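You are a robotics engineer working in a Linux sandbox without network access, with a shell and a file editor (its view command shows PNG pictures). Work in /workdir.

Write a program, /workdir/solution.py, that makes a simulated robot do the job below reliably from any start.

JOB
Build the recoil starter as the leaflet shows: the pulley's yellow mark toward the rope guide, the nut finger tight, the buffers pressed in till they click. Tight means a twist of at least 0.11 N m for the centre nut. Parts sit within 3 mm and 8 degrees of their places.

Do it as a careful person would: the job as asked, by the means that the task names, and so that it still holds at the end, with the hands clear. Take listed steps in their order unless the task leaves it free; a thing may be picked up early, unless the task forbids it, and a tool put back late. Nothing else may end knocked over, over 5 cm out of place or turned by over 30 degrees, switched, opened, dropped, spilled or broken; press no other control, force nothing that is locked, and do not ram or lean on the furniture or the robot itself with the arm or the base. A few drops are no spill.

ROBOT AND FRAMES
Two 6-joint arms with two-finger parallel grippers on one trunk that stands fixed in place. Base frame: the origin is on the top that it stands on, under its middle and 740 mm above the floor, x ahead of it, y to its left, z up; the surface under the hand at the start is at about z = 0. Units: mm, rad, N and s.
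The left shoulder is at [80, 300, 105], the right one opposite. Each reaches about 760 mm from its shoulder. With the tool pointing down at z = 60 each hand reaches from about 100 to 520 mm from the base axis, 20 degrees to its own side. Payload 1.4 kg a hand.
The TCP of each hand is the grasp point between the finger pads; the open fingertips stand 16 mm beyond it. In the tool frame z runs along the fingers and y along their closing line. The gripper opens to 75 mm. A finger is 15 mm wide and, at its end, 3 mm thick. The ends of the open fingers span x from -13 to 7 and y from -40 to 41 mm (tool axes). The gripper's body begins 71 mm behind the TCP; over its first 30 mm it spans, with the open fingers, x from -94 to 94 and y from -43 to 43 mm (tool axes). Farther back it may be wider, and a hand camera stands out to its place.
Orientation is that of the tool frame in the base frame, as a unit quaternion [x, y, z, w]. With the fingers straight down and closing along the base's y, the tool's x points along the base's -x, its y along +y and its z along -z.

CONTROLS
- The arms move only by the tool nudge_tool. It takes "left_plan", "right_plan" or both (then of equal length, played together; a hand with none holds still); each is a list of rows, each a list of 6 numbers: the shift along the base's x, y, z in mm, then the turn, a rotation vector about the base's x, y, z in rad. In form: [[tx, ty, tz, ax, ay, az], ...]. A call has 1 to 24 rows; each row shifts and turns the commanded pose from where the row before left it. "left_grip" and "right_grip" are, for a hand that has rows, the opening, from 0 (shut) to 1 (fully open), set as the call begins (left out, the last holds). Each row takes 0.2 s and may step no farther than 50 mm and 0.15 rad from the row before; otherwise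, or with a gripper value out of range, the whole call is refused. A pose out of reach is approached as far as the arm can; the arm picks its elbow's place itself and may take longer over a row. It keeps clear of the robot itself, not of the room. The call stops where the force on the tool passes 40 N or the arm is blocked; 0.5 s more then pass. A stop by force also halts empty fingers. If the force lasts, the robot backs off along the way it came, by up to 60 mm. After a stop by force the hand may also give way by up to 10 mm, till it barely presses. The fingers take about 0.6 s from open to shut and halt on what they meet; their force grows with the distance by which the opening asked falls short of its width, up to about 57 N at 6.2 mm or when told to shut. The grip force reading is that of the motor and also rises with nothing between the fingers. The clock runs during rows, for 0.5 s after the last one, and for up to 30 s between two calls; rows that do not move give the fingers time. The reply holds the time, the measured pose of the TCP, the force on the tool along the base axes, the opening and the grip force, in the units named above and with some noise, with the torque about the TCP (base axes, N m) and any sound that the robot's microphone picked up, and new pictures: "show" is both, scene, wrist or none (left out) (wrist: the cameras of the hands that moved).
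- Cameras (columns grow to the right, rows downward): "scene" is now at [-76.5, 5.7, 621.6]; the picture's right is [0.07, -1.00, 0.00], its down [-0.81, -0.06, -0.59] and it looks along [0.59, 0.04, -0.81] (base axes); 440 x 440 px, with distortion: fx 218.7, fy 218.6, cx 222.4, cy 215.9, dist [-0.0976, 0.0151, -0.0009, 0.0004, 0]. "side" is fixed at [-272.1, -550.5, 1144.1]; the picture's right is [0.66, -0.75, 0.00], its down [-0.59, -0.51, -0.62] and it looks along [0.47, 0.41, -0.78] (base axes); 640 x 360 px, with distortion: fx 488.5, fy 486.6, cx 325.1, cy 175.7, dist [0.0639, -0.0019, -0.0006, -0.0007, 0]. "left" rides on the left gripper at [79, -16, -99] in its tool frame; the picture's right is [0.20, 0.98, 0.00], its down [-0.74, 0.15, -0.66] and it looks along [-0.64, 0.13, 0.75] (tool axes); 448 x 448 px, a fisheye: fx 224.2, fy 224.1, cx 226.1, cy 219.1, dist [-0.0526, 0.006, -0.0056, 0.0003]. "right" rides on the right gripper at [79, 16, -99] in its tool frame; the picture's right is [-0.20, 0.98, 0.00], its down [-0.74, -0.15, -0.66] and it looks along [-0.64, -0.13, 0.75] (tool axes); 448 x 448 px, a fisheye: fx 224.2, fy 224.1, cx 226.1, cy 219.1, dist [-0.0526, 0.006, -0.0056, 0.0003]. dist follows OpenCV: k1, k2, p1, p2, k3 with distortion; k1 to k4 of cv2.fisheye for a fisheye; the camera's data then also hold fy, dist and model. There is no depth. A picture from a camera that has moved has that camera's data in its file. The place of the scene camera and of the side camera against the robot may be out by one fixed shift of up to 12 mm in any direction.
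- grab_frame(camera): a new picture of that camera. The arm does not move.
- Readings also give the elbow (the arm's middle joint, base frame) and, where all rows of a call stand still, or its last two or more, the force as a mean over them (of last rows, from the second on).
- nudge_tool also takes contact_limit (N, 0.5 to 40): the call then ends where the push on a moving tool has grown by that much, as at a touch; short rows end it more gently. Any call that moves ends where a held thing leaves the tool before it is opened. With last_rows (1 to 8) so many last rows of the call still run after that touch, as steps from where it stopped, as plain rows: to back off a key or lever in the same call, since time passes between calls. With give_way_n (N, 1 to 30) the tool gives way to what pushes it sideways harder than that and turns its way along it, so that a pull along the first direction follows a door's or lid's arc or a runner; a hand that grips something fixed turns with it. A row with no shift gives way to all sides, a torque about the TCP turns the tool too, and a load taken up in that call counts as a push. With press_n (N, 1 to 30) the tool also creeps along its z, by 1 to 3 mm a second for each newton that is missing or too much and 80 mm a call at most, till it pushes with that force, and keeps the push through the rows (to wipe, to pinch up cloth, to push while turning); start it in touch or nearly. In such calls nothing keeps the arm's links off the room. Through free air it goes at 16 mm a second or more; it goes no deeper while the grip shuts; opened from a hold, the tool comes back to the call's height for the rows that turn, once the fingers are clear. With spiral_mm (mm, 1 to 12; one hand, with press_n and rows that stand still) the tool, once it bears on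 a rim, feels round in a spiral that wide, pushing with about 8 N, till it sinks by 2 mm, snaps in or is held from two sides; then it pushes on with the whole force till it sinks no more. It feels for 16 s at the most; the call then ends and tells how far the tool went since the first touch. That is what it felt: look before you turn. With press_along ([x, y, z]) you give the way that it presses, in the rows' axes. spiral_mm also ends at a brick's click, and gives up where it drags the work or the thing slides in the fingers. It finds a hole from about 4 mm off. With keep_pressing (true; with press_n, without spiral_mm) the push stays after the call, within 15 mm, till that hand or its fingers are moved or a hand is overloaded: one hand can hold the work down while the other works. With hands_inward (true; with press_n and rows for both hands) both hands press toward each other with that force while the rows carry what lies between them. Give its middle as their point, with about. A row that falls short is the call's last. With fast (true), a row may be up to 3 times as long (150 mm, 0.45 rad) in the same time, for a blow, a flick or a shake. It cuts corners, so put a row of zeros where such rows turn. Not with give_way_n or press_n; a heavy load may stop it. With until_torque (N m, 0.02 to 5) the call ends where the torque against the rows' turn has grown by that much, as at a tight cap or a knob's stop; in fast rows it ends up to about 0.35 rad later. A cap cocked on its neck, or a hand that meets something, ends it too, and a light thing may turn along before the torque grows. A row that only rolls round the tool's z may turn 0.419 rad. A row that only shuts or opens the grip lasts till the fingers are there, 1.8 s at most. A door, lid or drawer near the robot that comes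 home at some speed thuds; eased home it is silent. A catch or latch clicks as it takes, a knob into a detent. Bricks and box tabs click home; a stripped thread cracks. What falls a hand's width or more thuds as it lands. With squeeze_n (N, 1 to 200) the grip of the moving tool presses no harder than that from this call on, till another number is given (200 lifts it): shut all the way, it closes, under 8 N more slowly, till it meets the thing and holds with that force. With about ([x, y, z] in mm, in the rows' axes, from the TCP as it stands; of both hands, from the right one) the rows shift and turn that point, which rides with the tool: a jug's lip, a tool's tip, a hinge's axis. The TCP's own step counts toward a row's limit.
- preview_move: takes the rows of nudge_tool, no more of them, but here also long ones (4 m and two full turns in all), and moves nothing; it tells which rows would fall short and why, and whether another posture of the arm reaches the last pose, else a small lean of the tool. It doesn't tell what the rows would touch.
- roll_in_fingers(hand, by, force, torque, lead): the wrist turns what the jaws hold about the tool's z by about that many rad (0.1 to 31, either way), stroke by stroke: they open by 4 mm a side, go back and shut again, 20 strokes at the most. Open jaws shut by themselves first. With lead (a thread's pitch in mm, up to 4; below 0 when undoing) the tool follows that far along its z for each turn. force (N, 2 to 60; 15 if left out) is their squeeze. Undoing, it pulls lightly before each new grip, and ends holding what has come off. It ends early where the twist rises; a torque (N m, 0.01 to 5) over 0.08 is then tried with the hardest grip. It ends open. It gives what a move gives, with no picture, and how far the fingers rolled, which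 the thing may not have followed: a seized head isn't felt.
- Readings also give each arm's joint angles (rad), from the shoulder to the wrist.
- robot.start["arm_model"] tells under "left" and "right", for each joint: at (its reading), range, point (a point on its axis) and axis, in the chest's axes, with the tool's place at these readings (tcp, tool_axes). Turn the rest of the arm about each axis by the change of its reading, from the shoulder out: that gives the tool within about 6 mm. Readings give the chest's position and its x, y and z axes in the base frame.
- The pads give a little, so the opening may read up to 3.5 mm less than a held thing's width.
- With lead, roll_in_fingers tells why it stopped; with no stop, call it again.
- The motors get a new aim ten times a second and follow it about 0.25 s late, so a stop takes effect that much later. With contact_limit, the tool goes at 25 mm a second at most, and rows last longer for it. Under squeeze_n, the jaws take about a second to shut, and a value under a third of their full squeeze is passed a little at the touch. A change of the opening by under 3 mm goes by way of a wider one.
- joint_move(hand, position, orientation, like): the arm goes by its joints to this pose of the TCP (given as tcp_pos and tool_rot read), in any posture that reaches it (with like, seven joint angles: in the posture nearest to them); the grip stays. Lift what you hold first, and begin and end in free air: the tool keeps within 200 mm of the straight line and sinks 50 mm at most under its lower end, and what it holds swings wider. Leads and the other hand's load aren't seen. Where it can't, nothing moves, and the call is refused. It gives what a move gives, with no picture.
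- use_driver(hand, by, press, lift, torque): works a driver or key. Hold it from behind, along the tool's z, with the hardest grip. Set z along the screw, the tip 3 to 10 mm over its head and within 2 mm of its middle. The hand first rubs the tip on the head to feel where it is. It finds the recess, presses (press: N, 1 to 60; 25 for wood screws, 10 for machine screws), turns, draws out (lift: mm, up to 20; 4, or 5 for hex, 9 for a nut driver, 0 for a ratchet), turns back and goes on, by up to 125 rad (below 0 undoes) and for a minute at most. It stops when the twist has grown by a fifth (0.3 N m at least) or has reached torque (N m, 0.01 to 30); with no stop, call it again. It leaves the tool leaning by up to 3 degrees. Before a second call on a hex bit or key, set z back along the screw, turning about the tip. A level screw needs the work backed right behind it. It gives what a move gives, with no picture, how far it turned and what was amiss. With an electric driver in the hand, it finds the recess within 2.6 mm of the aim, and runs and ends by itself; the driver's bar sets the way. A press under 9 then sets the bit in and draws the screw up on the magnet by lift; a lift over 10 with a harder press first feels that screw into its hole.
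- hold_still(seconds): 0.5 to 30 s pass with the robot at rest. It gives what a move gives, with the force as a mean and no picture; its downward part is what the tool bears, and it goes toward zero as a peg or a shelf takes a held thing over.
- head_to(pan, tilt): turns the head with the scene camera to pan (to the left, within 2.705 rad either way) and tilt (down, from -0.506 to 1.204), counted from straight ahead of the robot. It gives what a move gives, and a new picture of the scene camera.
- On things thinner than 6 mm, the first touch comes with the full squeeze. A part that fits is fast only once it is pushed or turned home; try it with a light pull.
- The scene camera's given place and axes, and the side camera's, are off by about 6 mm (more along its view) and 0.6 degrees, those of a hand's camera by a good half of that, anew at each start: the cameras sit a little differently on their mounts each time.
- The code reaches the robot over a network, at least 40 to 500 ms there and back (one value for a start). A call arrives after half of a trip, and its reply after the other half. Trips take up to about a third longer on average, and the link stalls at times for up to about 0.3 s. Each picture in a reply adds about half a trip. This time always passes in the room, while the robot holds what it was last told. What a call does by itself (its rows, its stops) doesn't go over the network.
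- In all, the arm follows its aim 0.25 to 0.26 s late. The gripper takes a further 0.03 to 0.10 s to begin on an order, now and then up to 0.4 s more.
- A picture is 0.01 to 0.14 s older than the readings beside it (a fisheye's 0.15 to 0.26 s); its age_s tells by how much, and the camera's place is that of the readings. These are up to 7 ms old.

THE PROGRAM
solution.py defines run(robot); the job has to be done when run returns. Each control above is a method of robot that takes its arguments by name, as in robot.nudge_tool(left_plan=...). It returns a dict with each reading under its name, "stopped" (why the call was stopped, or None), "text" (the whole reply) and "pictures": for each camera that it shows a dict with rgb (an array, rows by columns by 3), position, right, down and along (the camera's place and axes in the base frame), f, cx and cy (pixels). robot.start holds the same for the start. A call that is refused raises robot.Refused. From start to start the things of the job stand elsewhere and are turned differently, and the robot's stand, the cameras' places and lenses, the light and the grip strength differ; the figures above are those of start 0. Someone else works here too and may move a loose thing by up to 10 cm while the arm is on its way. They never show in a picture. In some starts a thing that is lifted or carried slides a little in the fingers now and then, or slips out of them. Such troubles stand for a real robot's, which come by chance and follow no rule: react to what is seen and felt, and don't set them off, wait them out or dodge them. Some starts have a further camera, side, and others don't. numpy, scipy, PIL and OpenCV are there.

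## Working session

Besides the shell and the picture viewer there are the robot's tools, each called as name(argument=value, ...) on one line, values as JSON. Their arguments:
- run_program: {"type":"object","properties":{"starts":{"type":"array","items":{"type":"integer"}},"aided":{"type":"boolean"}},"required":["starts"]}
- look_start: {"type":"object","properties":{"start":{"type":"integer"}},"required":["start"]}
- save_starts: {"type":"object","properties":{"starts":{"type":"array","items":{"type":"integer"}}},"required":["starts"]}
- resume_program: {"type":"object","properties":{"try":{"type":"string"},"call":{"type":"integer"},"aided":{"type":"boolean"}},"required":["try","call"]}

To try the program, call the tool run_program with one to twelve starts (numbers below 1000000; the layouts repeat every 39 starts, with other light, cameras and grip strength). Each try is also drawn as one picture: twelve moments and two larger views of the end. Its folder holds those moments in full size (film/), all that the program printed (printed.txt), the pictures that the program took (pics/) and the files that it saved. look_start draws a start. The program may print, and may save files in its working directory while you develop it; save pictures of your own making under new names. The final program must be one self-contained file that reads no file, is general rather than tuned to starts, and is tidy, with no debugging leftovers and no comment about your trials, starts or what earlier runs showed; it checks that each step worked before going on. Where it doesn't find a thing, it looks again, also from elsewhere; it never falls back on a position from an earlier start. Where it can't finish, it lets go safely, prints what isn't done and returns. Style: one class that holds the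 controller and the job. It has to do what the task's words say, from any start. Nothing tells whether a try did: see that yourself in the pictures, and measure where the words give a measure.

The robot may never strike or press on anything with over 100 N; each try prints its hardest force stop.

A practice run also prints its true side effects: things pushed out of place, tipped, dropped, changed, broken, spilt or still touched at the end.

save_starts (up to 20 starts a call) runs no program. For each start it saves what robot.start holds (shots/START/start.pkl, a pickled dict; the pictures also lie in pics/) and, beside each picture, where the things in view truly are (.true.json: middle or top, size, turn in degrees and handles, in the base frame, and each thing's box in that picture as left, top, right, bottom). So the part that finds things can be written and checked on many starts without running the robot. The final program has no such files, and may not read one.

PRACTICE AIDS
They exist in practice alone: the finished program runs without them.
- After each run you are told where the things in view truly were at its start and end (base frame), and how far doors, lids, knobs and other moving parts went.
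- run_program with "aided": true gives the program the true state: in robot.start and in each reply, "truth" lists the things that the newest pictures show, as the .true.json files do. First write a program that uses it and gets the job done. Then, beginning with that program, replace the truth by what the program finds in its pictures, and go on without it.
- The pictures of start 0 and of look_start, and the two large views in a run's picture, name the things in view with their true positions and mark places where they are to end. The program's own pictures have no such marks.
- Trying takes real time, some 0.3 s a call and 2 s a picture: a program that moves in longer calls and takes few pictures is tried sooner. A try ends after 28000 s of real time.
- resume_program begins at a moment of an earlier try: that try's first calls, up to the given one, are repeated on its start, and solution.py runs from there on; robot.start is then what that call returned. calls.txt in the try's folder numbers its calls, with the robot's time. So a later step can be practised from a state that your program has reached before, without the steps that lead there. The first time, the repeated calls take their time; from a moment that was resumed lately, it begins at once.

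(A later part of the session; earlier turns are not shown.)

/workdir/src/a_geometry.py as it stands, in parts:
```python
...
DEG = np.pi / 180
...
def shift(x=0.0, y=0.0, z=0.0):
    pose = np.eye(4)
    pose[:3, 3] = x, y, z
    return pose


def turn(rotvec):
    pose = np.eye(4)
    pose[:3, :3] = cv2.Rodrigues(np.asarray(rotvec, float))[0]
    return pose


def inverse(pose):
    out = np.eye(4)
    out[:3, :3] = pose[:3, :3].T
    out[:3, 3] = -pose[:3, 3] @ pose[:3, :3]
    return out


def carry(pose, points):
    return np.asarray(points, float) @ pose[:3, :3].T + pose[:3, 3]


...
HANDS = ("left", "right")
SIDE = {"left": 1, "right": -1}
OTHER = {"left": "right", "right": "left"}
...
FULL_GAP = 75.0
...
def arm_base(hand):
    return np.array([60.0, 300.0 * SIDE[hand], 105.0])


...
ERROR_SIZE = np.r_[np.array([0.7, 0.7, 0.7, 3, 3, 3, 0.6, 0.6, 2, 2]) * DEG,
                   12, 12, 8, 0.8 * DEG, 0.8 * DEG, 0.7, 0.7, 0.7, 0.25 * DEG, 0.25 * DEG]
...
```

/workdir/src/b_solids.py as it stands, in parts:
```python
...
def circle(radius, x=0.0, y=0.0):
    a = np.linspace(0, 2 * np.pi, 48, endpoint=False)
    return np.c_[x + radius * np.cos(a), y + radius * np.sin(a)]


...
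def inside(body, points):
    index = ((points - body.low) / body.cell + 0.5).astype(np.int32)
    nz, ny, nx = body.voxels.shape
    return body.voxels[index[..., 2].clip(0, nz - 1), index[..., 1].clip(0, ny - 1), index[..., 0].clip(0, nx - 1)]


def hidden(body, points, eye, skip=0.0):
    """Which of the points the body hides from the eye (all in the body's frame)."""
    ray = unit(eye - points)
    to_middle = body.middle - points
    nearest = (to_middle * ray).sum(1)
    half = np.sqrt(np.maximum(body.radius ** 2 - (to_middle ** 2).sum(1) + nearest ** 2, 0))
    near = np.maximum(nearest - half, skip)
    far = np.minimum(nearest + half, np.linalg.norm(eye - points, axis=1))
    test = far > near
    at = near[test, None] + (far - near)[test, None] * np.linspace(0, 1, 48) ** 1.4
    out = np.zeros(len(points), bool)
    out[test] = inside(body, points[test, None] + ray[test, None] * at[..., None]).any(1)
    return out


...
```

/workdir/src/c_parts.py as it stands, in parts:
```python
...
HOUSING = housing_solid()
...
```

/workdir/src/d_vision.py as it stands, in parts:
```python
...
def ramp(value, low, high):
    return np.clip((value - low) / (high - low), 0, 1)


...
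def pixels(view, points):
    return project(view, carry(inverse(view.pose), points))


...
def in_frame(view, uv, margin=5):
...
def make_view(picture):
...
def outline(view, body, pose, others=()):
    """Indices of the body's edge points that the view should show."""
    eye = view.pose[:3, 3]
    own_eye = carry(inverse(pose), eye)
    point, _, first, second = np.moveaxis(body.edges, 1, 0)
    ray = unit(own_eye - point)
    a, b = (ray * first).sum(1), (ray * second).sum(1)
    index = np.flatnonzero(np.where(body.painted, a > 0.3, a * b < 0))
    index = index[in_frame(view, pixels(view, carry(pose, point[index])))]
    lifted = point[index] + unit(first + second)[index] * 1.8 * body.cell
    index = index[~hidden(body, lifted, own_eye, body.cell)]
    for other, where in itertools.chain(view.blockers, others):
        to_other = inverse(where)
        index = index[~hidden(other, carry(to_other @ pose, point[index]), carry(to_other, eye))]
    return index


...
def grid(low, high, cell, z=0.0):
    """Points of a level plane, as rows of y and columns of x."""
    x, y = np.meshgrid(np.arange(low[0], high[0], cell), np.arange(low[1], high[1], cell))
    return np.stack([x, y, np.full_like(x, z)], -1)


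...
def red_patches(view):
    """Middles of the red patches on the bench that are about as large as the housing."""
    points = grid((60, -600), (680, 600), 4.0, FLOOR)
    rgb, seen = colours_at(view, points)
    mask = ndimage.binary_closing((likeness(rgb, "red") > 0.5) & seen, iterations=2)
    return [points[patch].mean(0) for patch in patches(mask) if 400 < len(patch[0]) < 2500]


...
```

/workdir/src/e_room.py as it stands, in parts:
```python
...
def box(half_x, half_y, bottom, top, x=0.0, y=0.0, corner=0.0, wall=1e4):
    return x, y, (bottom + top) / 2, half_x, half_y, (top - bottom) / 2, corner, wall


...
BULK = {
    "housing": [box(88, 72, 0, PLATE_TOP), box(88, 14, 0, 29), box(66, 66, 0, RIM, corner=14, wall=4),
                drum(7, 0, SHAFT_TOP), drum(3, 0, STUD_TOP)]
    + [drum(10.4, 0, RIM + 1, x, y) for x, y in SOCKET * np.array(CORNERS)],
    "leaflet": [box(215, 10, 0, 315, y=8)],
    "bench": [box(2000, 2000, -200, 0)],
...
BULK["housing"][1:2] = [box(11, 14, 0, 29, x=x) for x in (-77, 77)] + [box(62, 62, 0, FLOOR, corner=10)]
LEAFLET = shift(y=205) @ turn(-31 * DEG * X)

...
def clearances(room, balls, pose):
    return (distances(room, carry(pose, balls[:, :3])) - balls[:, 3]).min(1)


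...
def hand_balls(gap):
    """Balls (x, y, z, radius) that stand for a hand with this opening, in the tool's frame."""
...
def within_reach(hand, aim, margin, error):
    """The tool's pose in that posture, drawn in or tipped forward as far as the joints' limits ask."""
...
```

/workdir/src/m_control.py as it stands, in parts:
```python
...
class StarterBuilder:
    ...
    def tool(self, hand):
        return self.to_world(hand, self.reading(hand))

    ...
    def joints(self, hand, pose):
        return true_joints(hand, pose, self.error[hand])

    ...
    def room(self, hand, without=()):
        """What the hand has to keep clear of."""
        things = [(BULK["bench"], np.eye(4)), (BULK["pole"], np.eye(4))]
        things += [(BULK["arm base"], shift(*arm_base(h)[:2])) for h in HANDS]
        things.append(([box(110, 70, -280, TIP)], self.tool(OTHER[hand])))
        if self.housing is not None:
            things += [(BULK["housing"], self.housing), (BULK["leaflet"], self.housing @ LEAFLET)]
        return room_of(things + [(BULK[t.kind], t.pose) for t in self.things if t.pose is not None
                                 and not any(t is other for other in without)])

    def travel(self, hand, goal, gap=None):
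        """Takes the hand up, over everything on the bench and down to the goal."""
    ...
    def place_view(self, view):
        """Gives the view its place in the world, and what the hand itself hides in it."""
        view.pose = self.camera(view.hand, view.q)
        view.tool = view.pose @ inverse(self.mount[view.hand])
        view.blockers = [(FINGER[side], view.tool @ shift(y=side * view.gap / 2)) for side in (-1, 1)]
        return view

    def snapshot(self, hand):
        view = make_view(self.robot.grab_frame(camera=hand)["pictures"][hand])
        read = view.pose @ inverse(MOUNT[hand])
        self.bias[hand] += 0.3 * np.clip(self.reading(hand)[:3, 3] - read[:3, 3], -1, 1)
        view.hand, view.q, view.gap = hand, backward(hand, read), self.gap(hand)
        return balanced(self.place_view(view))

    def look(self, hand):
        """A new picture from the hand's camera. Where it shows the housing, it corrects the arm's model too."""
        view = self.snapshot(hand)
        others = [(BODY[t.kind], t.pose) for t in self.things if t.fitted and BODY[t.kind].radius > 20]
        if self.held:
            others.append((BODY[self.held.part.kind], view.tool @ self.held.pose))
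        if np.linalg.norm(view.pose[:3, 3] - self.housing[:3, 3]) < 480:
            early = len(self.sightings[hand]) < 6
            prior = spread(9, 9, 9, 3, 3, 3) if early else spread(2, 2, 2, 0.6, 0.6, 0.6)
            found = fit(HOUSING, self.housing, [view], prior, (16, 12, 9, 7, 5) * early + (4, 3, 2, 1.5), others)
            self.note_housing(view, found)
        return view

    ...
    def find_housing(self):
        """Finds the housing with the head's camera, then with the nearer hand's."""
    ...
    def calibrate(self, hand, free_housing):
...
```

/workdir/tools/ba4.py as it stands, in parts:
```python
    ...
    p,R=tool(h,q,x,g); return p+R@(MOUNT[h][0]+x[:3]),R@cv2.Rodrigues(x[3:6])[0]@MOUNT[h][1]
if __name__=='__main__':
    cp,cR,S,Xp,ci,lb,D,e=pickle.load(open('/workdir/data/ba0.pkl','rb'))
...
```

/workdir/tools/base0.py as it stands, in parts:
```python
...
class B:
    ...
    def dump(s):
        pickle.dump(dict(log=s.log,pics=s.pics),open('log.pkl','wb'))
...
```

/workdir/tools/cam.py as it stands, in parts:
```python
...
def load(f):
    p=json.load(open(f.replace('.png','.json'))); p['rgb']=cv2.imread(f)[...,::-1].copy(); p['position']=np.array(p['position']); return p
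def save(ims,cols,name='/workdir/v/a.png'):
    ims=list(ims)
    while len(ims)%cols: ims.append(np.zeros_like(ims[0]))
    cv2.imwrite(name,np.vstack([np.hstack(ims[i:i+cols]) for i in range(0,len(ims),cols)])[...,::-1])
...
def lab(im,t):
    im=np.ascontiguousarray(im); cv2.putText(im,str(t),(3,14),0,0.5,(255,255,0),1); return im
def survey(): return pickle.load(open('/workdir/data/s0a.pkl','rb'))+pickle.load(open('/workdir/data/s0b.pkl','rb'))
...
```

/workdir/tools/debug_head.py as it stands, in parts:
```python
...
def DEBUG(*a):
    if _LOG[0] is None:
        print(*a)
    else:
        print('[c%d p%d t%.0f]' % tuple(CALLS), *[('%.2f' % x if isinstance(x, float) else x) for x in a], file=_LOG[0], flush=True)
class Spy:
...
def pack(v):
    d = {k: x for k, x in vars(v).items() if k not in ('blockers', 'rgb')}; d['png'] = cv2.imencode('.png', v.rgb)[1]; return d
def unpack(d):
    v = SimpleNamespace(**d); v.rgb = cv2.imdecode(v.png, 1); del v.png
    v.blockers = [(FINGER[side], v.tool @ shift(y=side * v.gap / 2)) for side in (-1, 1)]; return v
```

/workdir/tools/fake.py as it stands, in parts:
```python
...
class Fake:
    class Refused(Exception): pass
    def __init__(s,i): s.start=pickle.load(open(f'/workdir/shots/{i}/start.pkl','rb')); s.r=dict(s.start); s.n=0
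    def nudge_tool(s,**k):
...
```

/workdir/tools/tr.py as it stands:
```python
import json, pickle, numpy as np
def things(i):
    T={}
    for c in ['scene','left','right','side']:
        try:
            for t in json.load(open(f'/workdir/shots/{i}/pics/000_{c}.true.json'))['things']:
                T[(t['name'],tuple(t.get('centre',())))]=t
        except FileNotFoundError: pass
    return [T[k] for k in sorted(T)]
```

```bash
cd /workdir && cut -c1-110 runs/008_start0/log.txt | head -24; ls runs/008_start3/film runs/008_start16/film | head -40; tail -22 runs/008_start3/raw.txt | cut -c1-200; tail -20 runs/008_start16/raw.txt | grep left; ./py - <<'E'
import cv2,glob,numpy as np
ims=[cv2.resize(cv2.imread(f'runs/008_start{i}/film.png'),None,fx=0.75,fy=0.75,interpolation=cv2.INTER_AREA) for i in (3,16)]
print(ims[0].shape); cv2.imwrite('v/a.png',np.vstack([i[-480:] for i in ims]))
E
```

```text
[c4 p1 t10] housing left 0.51 423 [ 0.    0.   -4.96  2.52  2.95  0.07]
[c6 p2 t14] housing left 0.51 396 [ 5.41 -5.1   1.3   0.34 -0.18  0.03]
[c6 p2 t14] mount left 0.53 [ 3.39 -3.08 -1.86  0.04  0.    0.02]
[c8 p3 t19] housing left 0.51 372 [ 0.24  4.72  1.47  1.23 -0.01 -0.1 ]
[c10 p4 t23] housing left 0.45 457 [ 1.2  -0.2   1.07 -0.26  0.1   0.31]
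[c12 p5 t26] housing left 0.51 417 [-1.68 -1.01  0.07  0.04  0.41 -0.09]
[c14 p6 t30] housing left 0.50 420 [-0.19  0.22  0.06 -0.31 -0.25  0.1 ]
[c16 p7 t34] housing left 0.47 401 [-0.55 -1.26  0.33 -0.05 -0.02 -0.13]
[c18 p8 t38] housing left 0.53 366 [-0.17 -0.37  0.73  0.    0.11 -0.13]
[c18 p8 t38] mount left 0.69 [ 3.43 -3.1  -1.95  0.03  0.01  0.03]
[c20 p9 t43] housing left 0.52 362 [ 0.39 -0.93 -0.33  0.19 -0.3  -0.14]
[c22 p10 t45] housing left 0.57 154 [-1.27  0.54 -0.1   0.04  0.01  0.18]
[c24 p11 t48] housing left 0.00 0 [0. 0. 0. 0. 0. 0.]
[c31 p14 t64] housing left 0.68 164 [ 0.81 -0.11 -0.4  -0.06 -0.16  0.09]
[c33 p15 t67] housing left 0.39 348 [-0.54  0.34 -1.4   0.36 -0.21  0.1 ]
[c41 p19 t78] left [ 0.98  0.04 -0.19 -1.28 -0.59 -0.59  0.2   0.01  0.16  0.1   0.28  0.26  0.21  0.89 -0.52 
[c45 p20 t90] housing right 0.51 376 [-10.04   1.46  -6.72  -1.67   0.16   1.01]
[c45 p20 t90] mount right 0.32 [-4.86 -3.97  7.76  0.09  0.02 -0.02]
[c47 p21 t95] housing right 0.55 412 [-1.69  0.3  -1.19 -0.63  0.21 -0.02]
[c49 p22 t99] housing right 0.42 539 [-1.05  0.64 -0.65 -0.03  0.48  0.03]
[c51 p23 t102] housing right 0.49 425 [-1.94  0.63  0.43  0.09  0.55  0.05]
[c53 p24 t106] housing right 0.49 411 [ 1.37 -0.06  0.78  0.27 -0.64  0.07]
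[c55 p25 t110] housing right 0.49 363 [ 1.43 -0.67 -0.42  0.33  0.21 -0.22]
[c57 p26 t114] housing right 0.52 428 [ 0.23 -0.11  0.41 -0.1  -0.1  -0.23]
runs/008_start16/film:
00_0s.png
01_10s.png
02_26s.png
03_42s.png
04_54s.png
05_67s.png
06_79s.png
07_95s.png
08_108s.png
09_125s.png
10_145s.png
11_153s.png

runs/008_start3/film:
00_0s.png
01_0s.png
02_0s.png
03_0s.png
04_0s.png
05_0s.png
06_5s.png
07_5s.png
08_5s.png
09_5s.png
10_5s.png
11_5s.png
left_tcp_pos: [223.3, 412.7, 170.2]
left_tool_rot: [-0.29, 0.945, 0.044, 0.145]
left_wrist_force: [-0.3, 0.5, 0.3]
left_torque: [-0.02, 0.0, 0.03]
left_finger_gap: 75.0
left_grip_force: 0.0
left_joint angles: [-0.607, -0.372, 0.0, 1.936, 1.276, 1.566, -0.01]
left_elbow: [-4.1, 255.3, 352.6]
right_tcp_pos: [375.2, -321.6, 175.9]
right_tool_rot: [0.099, 0.945, 0.167, 0.263]
right_wrist_force: [-2.4, -0.3, -2.1]
right_torque: [-0.01, -0.05, 0.04]
right_finger_gap: 72.1
right_grip_force: 0.0
right_joint angles: [-0.284, -0.117, 0.0, 1.817, 0.946, 1.159, 0.03]
right_elbow: [47.5, -297.1, 365.9]
right joints allow a turn about the tool's z of: [2.094, -2.094]
chest position: [0.0, -0.0, 105.1]
chest axes: [[1.0, -0.0001, 0.0], [0.0001, 1.0, 0.0], [0.0, 0.0, 1.0]]
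head pan, tilt: [0.522, 0.913]
stops so far: 1, the hardest at 44 N
stopped in row 8 (right hand): the force on the tool passed its limit at 44 N (the readings are from after the stop); the commanded pose is now the measured one
left_torque: [-0.03, 0.01, 0.03]
left_finger_gap: 74.9
left_grip_force: 0.1
left_joint angles: [-0.761, -0.098, 0.0, 1.627, 1.431, 1.642, 0.644]
left_elbow: [56.2, 294.8, 367.5]
left joints allow a turn about the tool's z of: [2.967, -1.396]
the left forearm leant on something, up to 24 N
stopped in row 16 (left hand): the arm was blocked (forearm on something outside); the commanded pose is now the measured one
(750, 960, 3)
```

View /workdir/v/a.png

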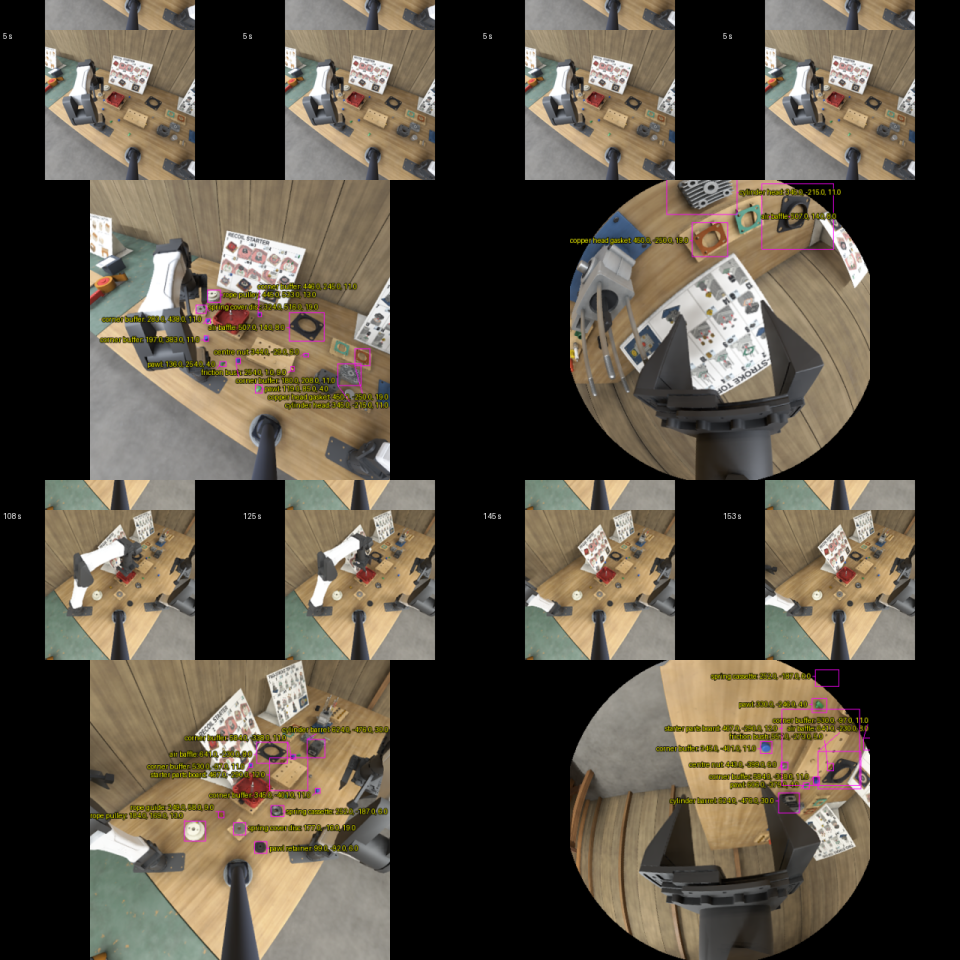

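```bash
cd /workdir && ./py - <<'E'
from dev import *
from tr import things
S=pickle.load(open('runs/008_start16/survey.pkl','rb')); V=[unpack(d) for d in S['views']]
import glob
fs=sorted(glob.glob('runs/008_start16/pics/*.png')); print(len(fs),fs[-3:])
ims=[lab(v.rgb,v.tool[:3,3].round()) for v in V[-3:]]
im=np.full((448,1344,3),255,np.uint8); L=[]
for i in range(39):
    st=pickle.load(open(f'shots/{i}/start.pkl','rb')); p=red_patches(make_view(st['pictures']['scene']))[0]
    H=shift(p[0]-5,p[1])@turn((-45 if i==16 else -90)*DEG*Z)
    for t in things(i):
        c=carry(inverse(H),t['centre']); n=t['name']
        col=(255,0,0) if any(w in n for w in('gasket','cylinder')) else (0,160,0) if 'board' in n else (200,0,200) if 'leaflet' in n else (0,0,255)
        if 'leaflet' in n: print(i,c,t['yaw'])
        if col==(0,0,255): L.append(c)
        cv2.circle(im,(int(672+c[0]*.7),int(250-c[1]*.7)),2,col,-1)
    for h in HANDS: c=carry(inverse(H),arm_base(h)); cv2.circle(im,(int(672+c[0]*.7),int(250-c[1]*.7)),3,(0,0,0),1)
for x in range(-900,901,100): cv2.putText(im,str(x),(int(672+x*.7)-10,12),0,.35,(0,0,0))
print(np.min(L,0),np.max(L,0))
save([np.hstack(ims),im],1)
E
```

```text
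35 ['runs/008_start16/pics/082_left.png', 'runs/008_start16/pics/085_left.png', 'runs/008_start16/pics/087_left.png']
1 [-15.91 282.11 133.  ] -88.0
6 [-12.36 282.14 133.  ] -89.0
7 [-39.79 285.23 133.  ] -87.0
9 [  0.02 303.45 133.  ] -90.0
28 [-64.64 288.35 133.  ] -86.0
34 [ 18.99 308.15 133.  ] -90.0
36 [ 67.66 284.56 133.  ] -94.0
[-414.91 -314.34    4.  ] [429.39 208.85  24.  ]
```

View /workdir/v/a.png

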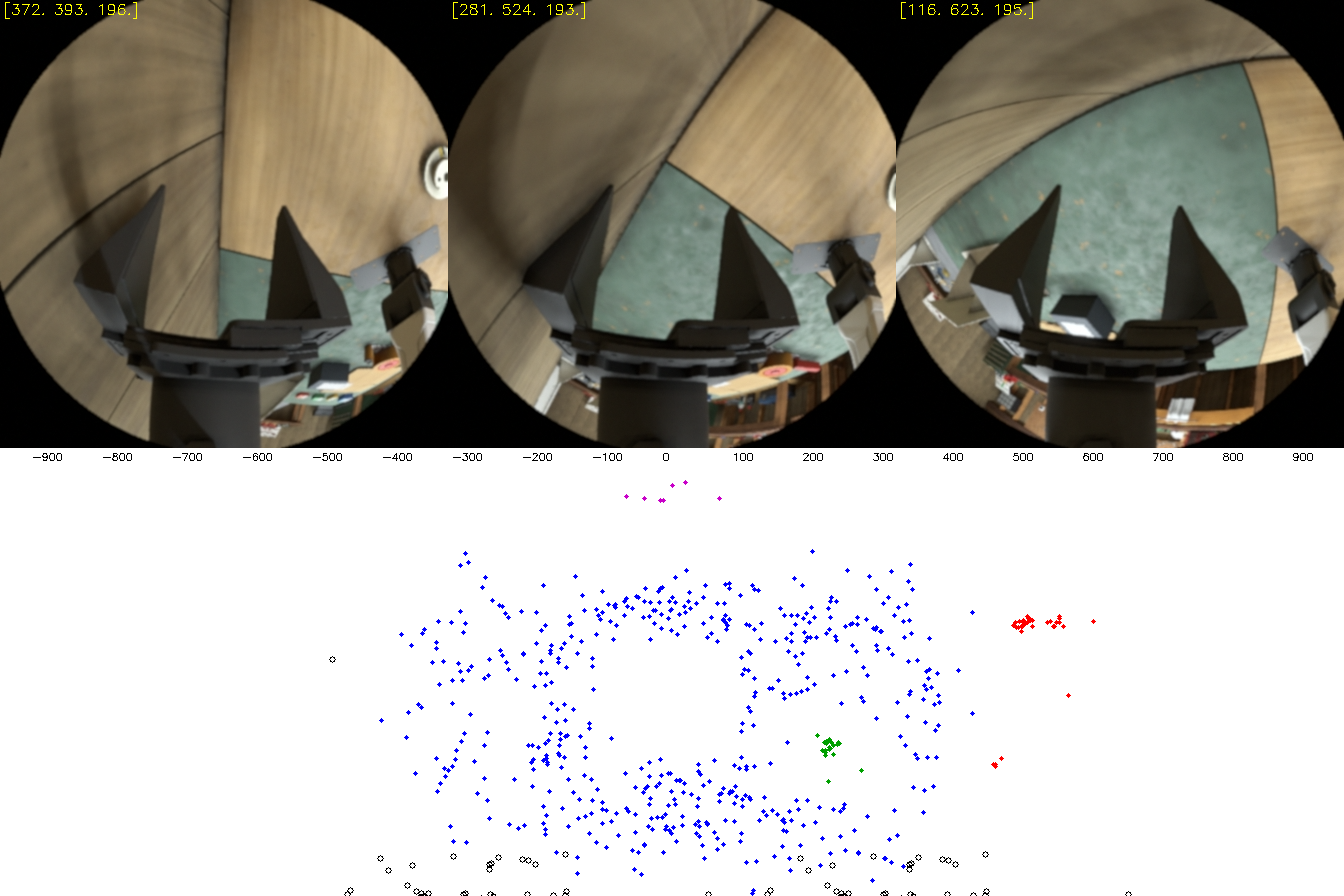

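```bash
cd /workdir && cat > tools/ed.py <<'E'
import re,glob
def rep(old,new,count=1):
    hits=[f for f in sorted(glob.glob('/workdir/src/*.py')) if old in open(f).read()]
    assert len(hits)==1,(hits,old[:80])
    s=open(hits[0]).read(); assert count==0 or s.count(old)==count,(s.count(old),old[:80]); open(hits[0],'w').write(s.replace(old,new))
def span(name):
    for f in sorted(glob.glob('/workdir/src/*.py')):
        s=open(f).read(); m=re.search(r'^( *)def '+name+r'\(',s,re.M)
        if m:
            e=re.compile(r'^ {0,%d}[^ \n]'%len(m.group(1)),re.M).search(s,m.end())
            return f,s,m.start(),e.start() if e else len(s),len(m.group(1))
    raise KeyError(name)
def setdef(name,text):
    f,s,a,b,ind=span(name); text=text.strip('\n')
    open(f,'w').write(s[:a]+(text+('\n\n' if ind else '\n\n\n') if text else '')+s[b:])
def after(name,text):
    f,s,a,b,ind=span(name); open(f,'w').write(s[:b]+text.strip('\n')+('\n\n' if ind else '\n\n\n')+s[b:])
if __name__=='__main__':
    import sys
    for n in sys.argv[1:]:
        f,s,a,b,_=span(n); print(s[a:b].rstrip()+'\n')
E
./py - <<'E'
from ed import *
rep('''    "leaflet": [''','''    "surroundings": [box(1500, 50, 0, 900, y=450), box(200, 260, 0, 230, 850, 130), box(200, 260, 0, 230, -850, 130)],
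    "leaflet": [''')
rep("box(215, 10, 0, 315, y=8)","box(280, 10, 0, 315, y=8)")
rep("LEAFLET = shift(y=205) @ turn(-31 * DEG * X)","LEAFLET = shift(y=195) @ turn(-31 * DEG * X)\nWORK_AREA = np.array([[-520, -400], [520, 280]])")
rep("things += [(BULK[\"housing\"], self.housing), (BULK[\"leaflet\"], self.housing @ LEAFLET)]","things += [(BULK[\"housing\"] + BULK[\"surroundings\"], self.housing), (BULK[\"leaflet\"], self.housing @ LEAFLET)]")
setdef('park','''
    def park(self, hand, bearing=1.0):
        self.working = None
        self.travel(hand, within_reach(hand, [bearing * SIDE[hand], 130, 160, 0.3, 0, 0], 0.08, self.error[hand]))
        self.working = None
''')
setdef('sweep','''
    def survey(self, hand, earlier, count, height):
        """Pictures of the arm's side of the bench, from where they add most to the earlier ones."""
        points = carry(self.housing, grid(*WORK_AREA * 0.88, 22.0, 5.0).reshape(-1, 3))
        near, far = (np.linalg.norm((points - arm_base(h))[:, :2], axis=1) for h in (hand, OTHER[hand]))
        points = points[(90 < near) & (near < np.minimum(far + 40, 680))]

        def sharpness(view):
            ray = view.pose[:3, 3] - points
            scale = view.focal[0] * np.sqrt(ray[:, 2] / np.linalg.norm(ray, axis=1) ** 3)
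            return 0.85 * ramp(scale, 0.3, 0.8) * visible(view, points, [(HOUSING, self.housing)])

        options, chosen, views = [], [], []
        for bearing, reach, roll in itertools.product(np.arange(-1.5, 1.6, 0.25), (130, 220, 310, 400), (-1.9, 0, 1.9)):
            pose = within_reach(hand, [bearing, reach, height, 0.15, 0, roll], 0.08, self.error[hand])
            if clearances(self.room(hand), hand_balls(FULL_GAP), pose).min() > 30:
                view = SimpleNamespace(**{**vars(earlier[0]), "hand": hand, "q": self.joints(hand, pose)})
                options.append(((roll, bearing * roll), pose, sharpness(self.place_view(view))))
        need = np.prod([1 - sharpness(view) for view in earlier], axis=0)
        for _ in range(min(count, len(options))):
            chosen.append(options.pop(np.argmax([need @ option[2] for option in options])))
            need = need * (1 - chosen[-1][2])
        for _, pose, _ in sorted(chosen, key=lambda option: option[0]):
            self.travel(hand, pose, FULL_GAP)
            views.append(self.look(hand))
        return views
''')
rep('''    index = index[in_frame(view, pixels(view, carry(pose, point[index])))]
''','''    index = index[visible(view, carry(pose, point[index]), others)]
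''')
rep('''    index = index[~hidden(body, lifted, own_eye, body.cell)]
    for other, where in itertools.chain(view.blockers, others):
        to_other = inverse(where)
        index = index[~hidden(other, carry(to_other @ pose, point[index]), carry(to_other, eye))]
    return index
''','''    return index[~hidden(body, lifted, own_eye, body.cell)]
''')
rep('''    eye = view.pose[:3, 3]
    own_eye = carry(inverse(pose), eye)
''','''    own_eye = carry(inverse(pose), view.pose[:3, 3])
''')
after('make_view','''
def visible(view, points, others=()):
    """Which points the view shows, past the fingers and the other (body, pose) pairs."""
    seen = in_frame(view, pixels(view, points))
    for body, pose in itertools.chain(view.blockers, others):
        back = inverse(pose)
        seen[seen] = ~hidden(body, carry(back, points[seen]), carry(back, view.pose[:3, 3]))
    return seen
''')
rep('''    at = near[test, None] + (far - near)[test, None] * np.linspace(0, 1, 48) ** 1.4
    out = np.zeros(len(points), bool)
    out[test] = inside(body, points[test, None] + ray[test, None] * at[..., None]).any(1)
    return out
''','''    if test.any():
        at = near[test, None] + (far - near)[test, None] * np.linspace(0, 1, 48) ** (1.4 if skip else 1)
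        test[test] = inside(body, points[test, None] + ray[test, None] * at[..., None]).any(1)
    return test
''')
rep("np.linalg.norm(view.pose[:3, 3] - self.housing[:3, 3]) < 480","np.linalg.norm(view.pose[:3, 3] - self.housing[:3, 3]) < 520")
E
cat > mains/survey.py <<'E'
def run(robot):
    R = Spy(robot); b = StarterBuilder(R); V = []
    snap = b.snapshot
    def snapshot(h):
        v = snap(h); v.truth = R.last_truth; return v
    b.snapshot = snapshot
    try:
        for h in HANDS: b.park(h, 0); b.park(h)
        first = b.find_housing()
        for h in (first, OTHER[first]):
            for tag, f in (('cal', lambda: b.calibrate(h, h == first)), ('s1', lambda: b.survey(h, V, 7, 170))):
                for v in f(): v.tag = tag; V.append(v)
            DEBUG(h, b.error[h] / ERROR_SIZE)
    except Exception: print(traceback.format_exc()[-600:])
    pickle.dump(dict(views=[pack(b.place_view(v)) for v in V], state={k: x for k, x in vars(b).items() if k not in ('robot', 'reply')}), open('survey.pkl', 'wb'))
E
./build mains/survey.py
```

```text
995 solution.py
```

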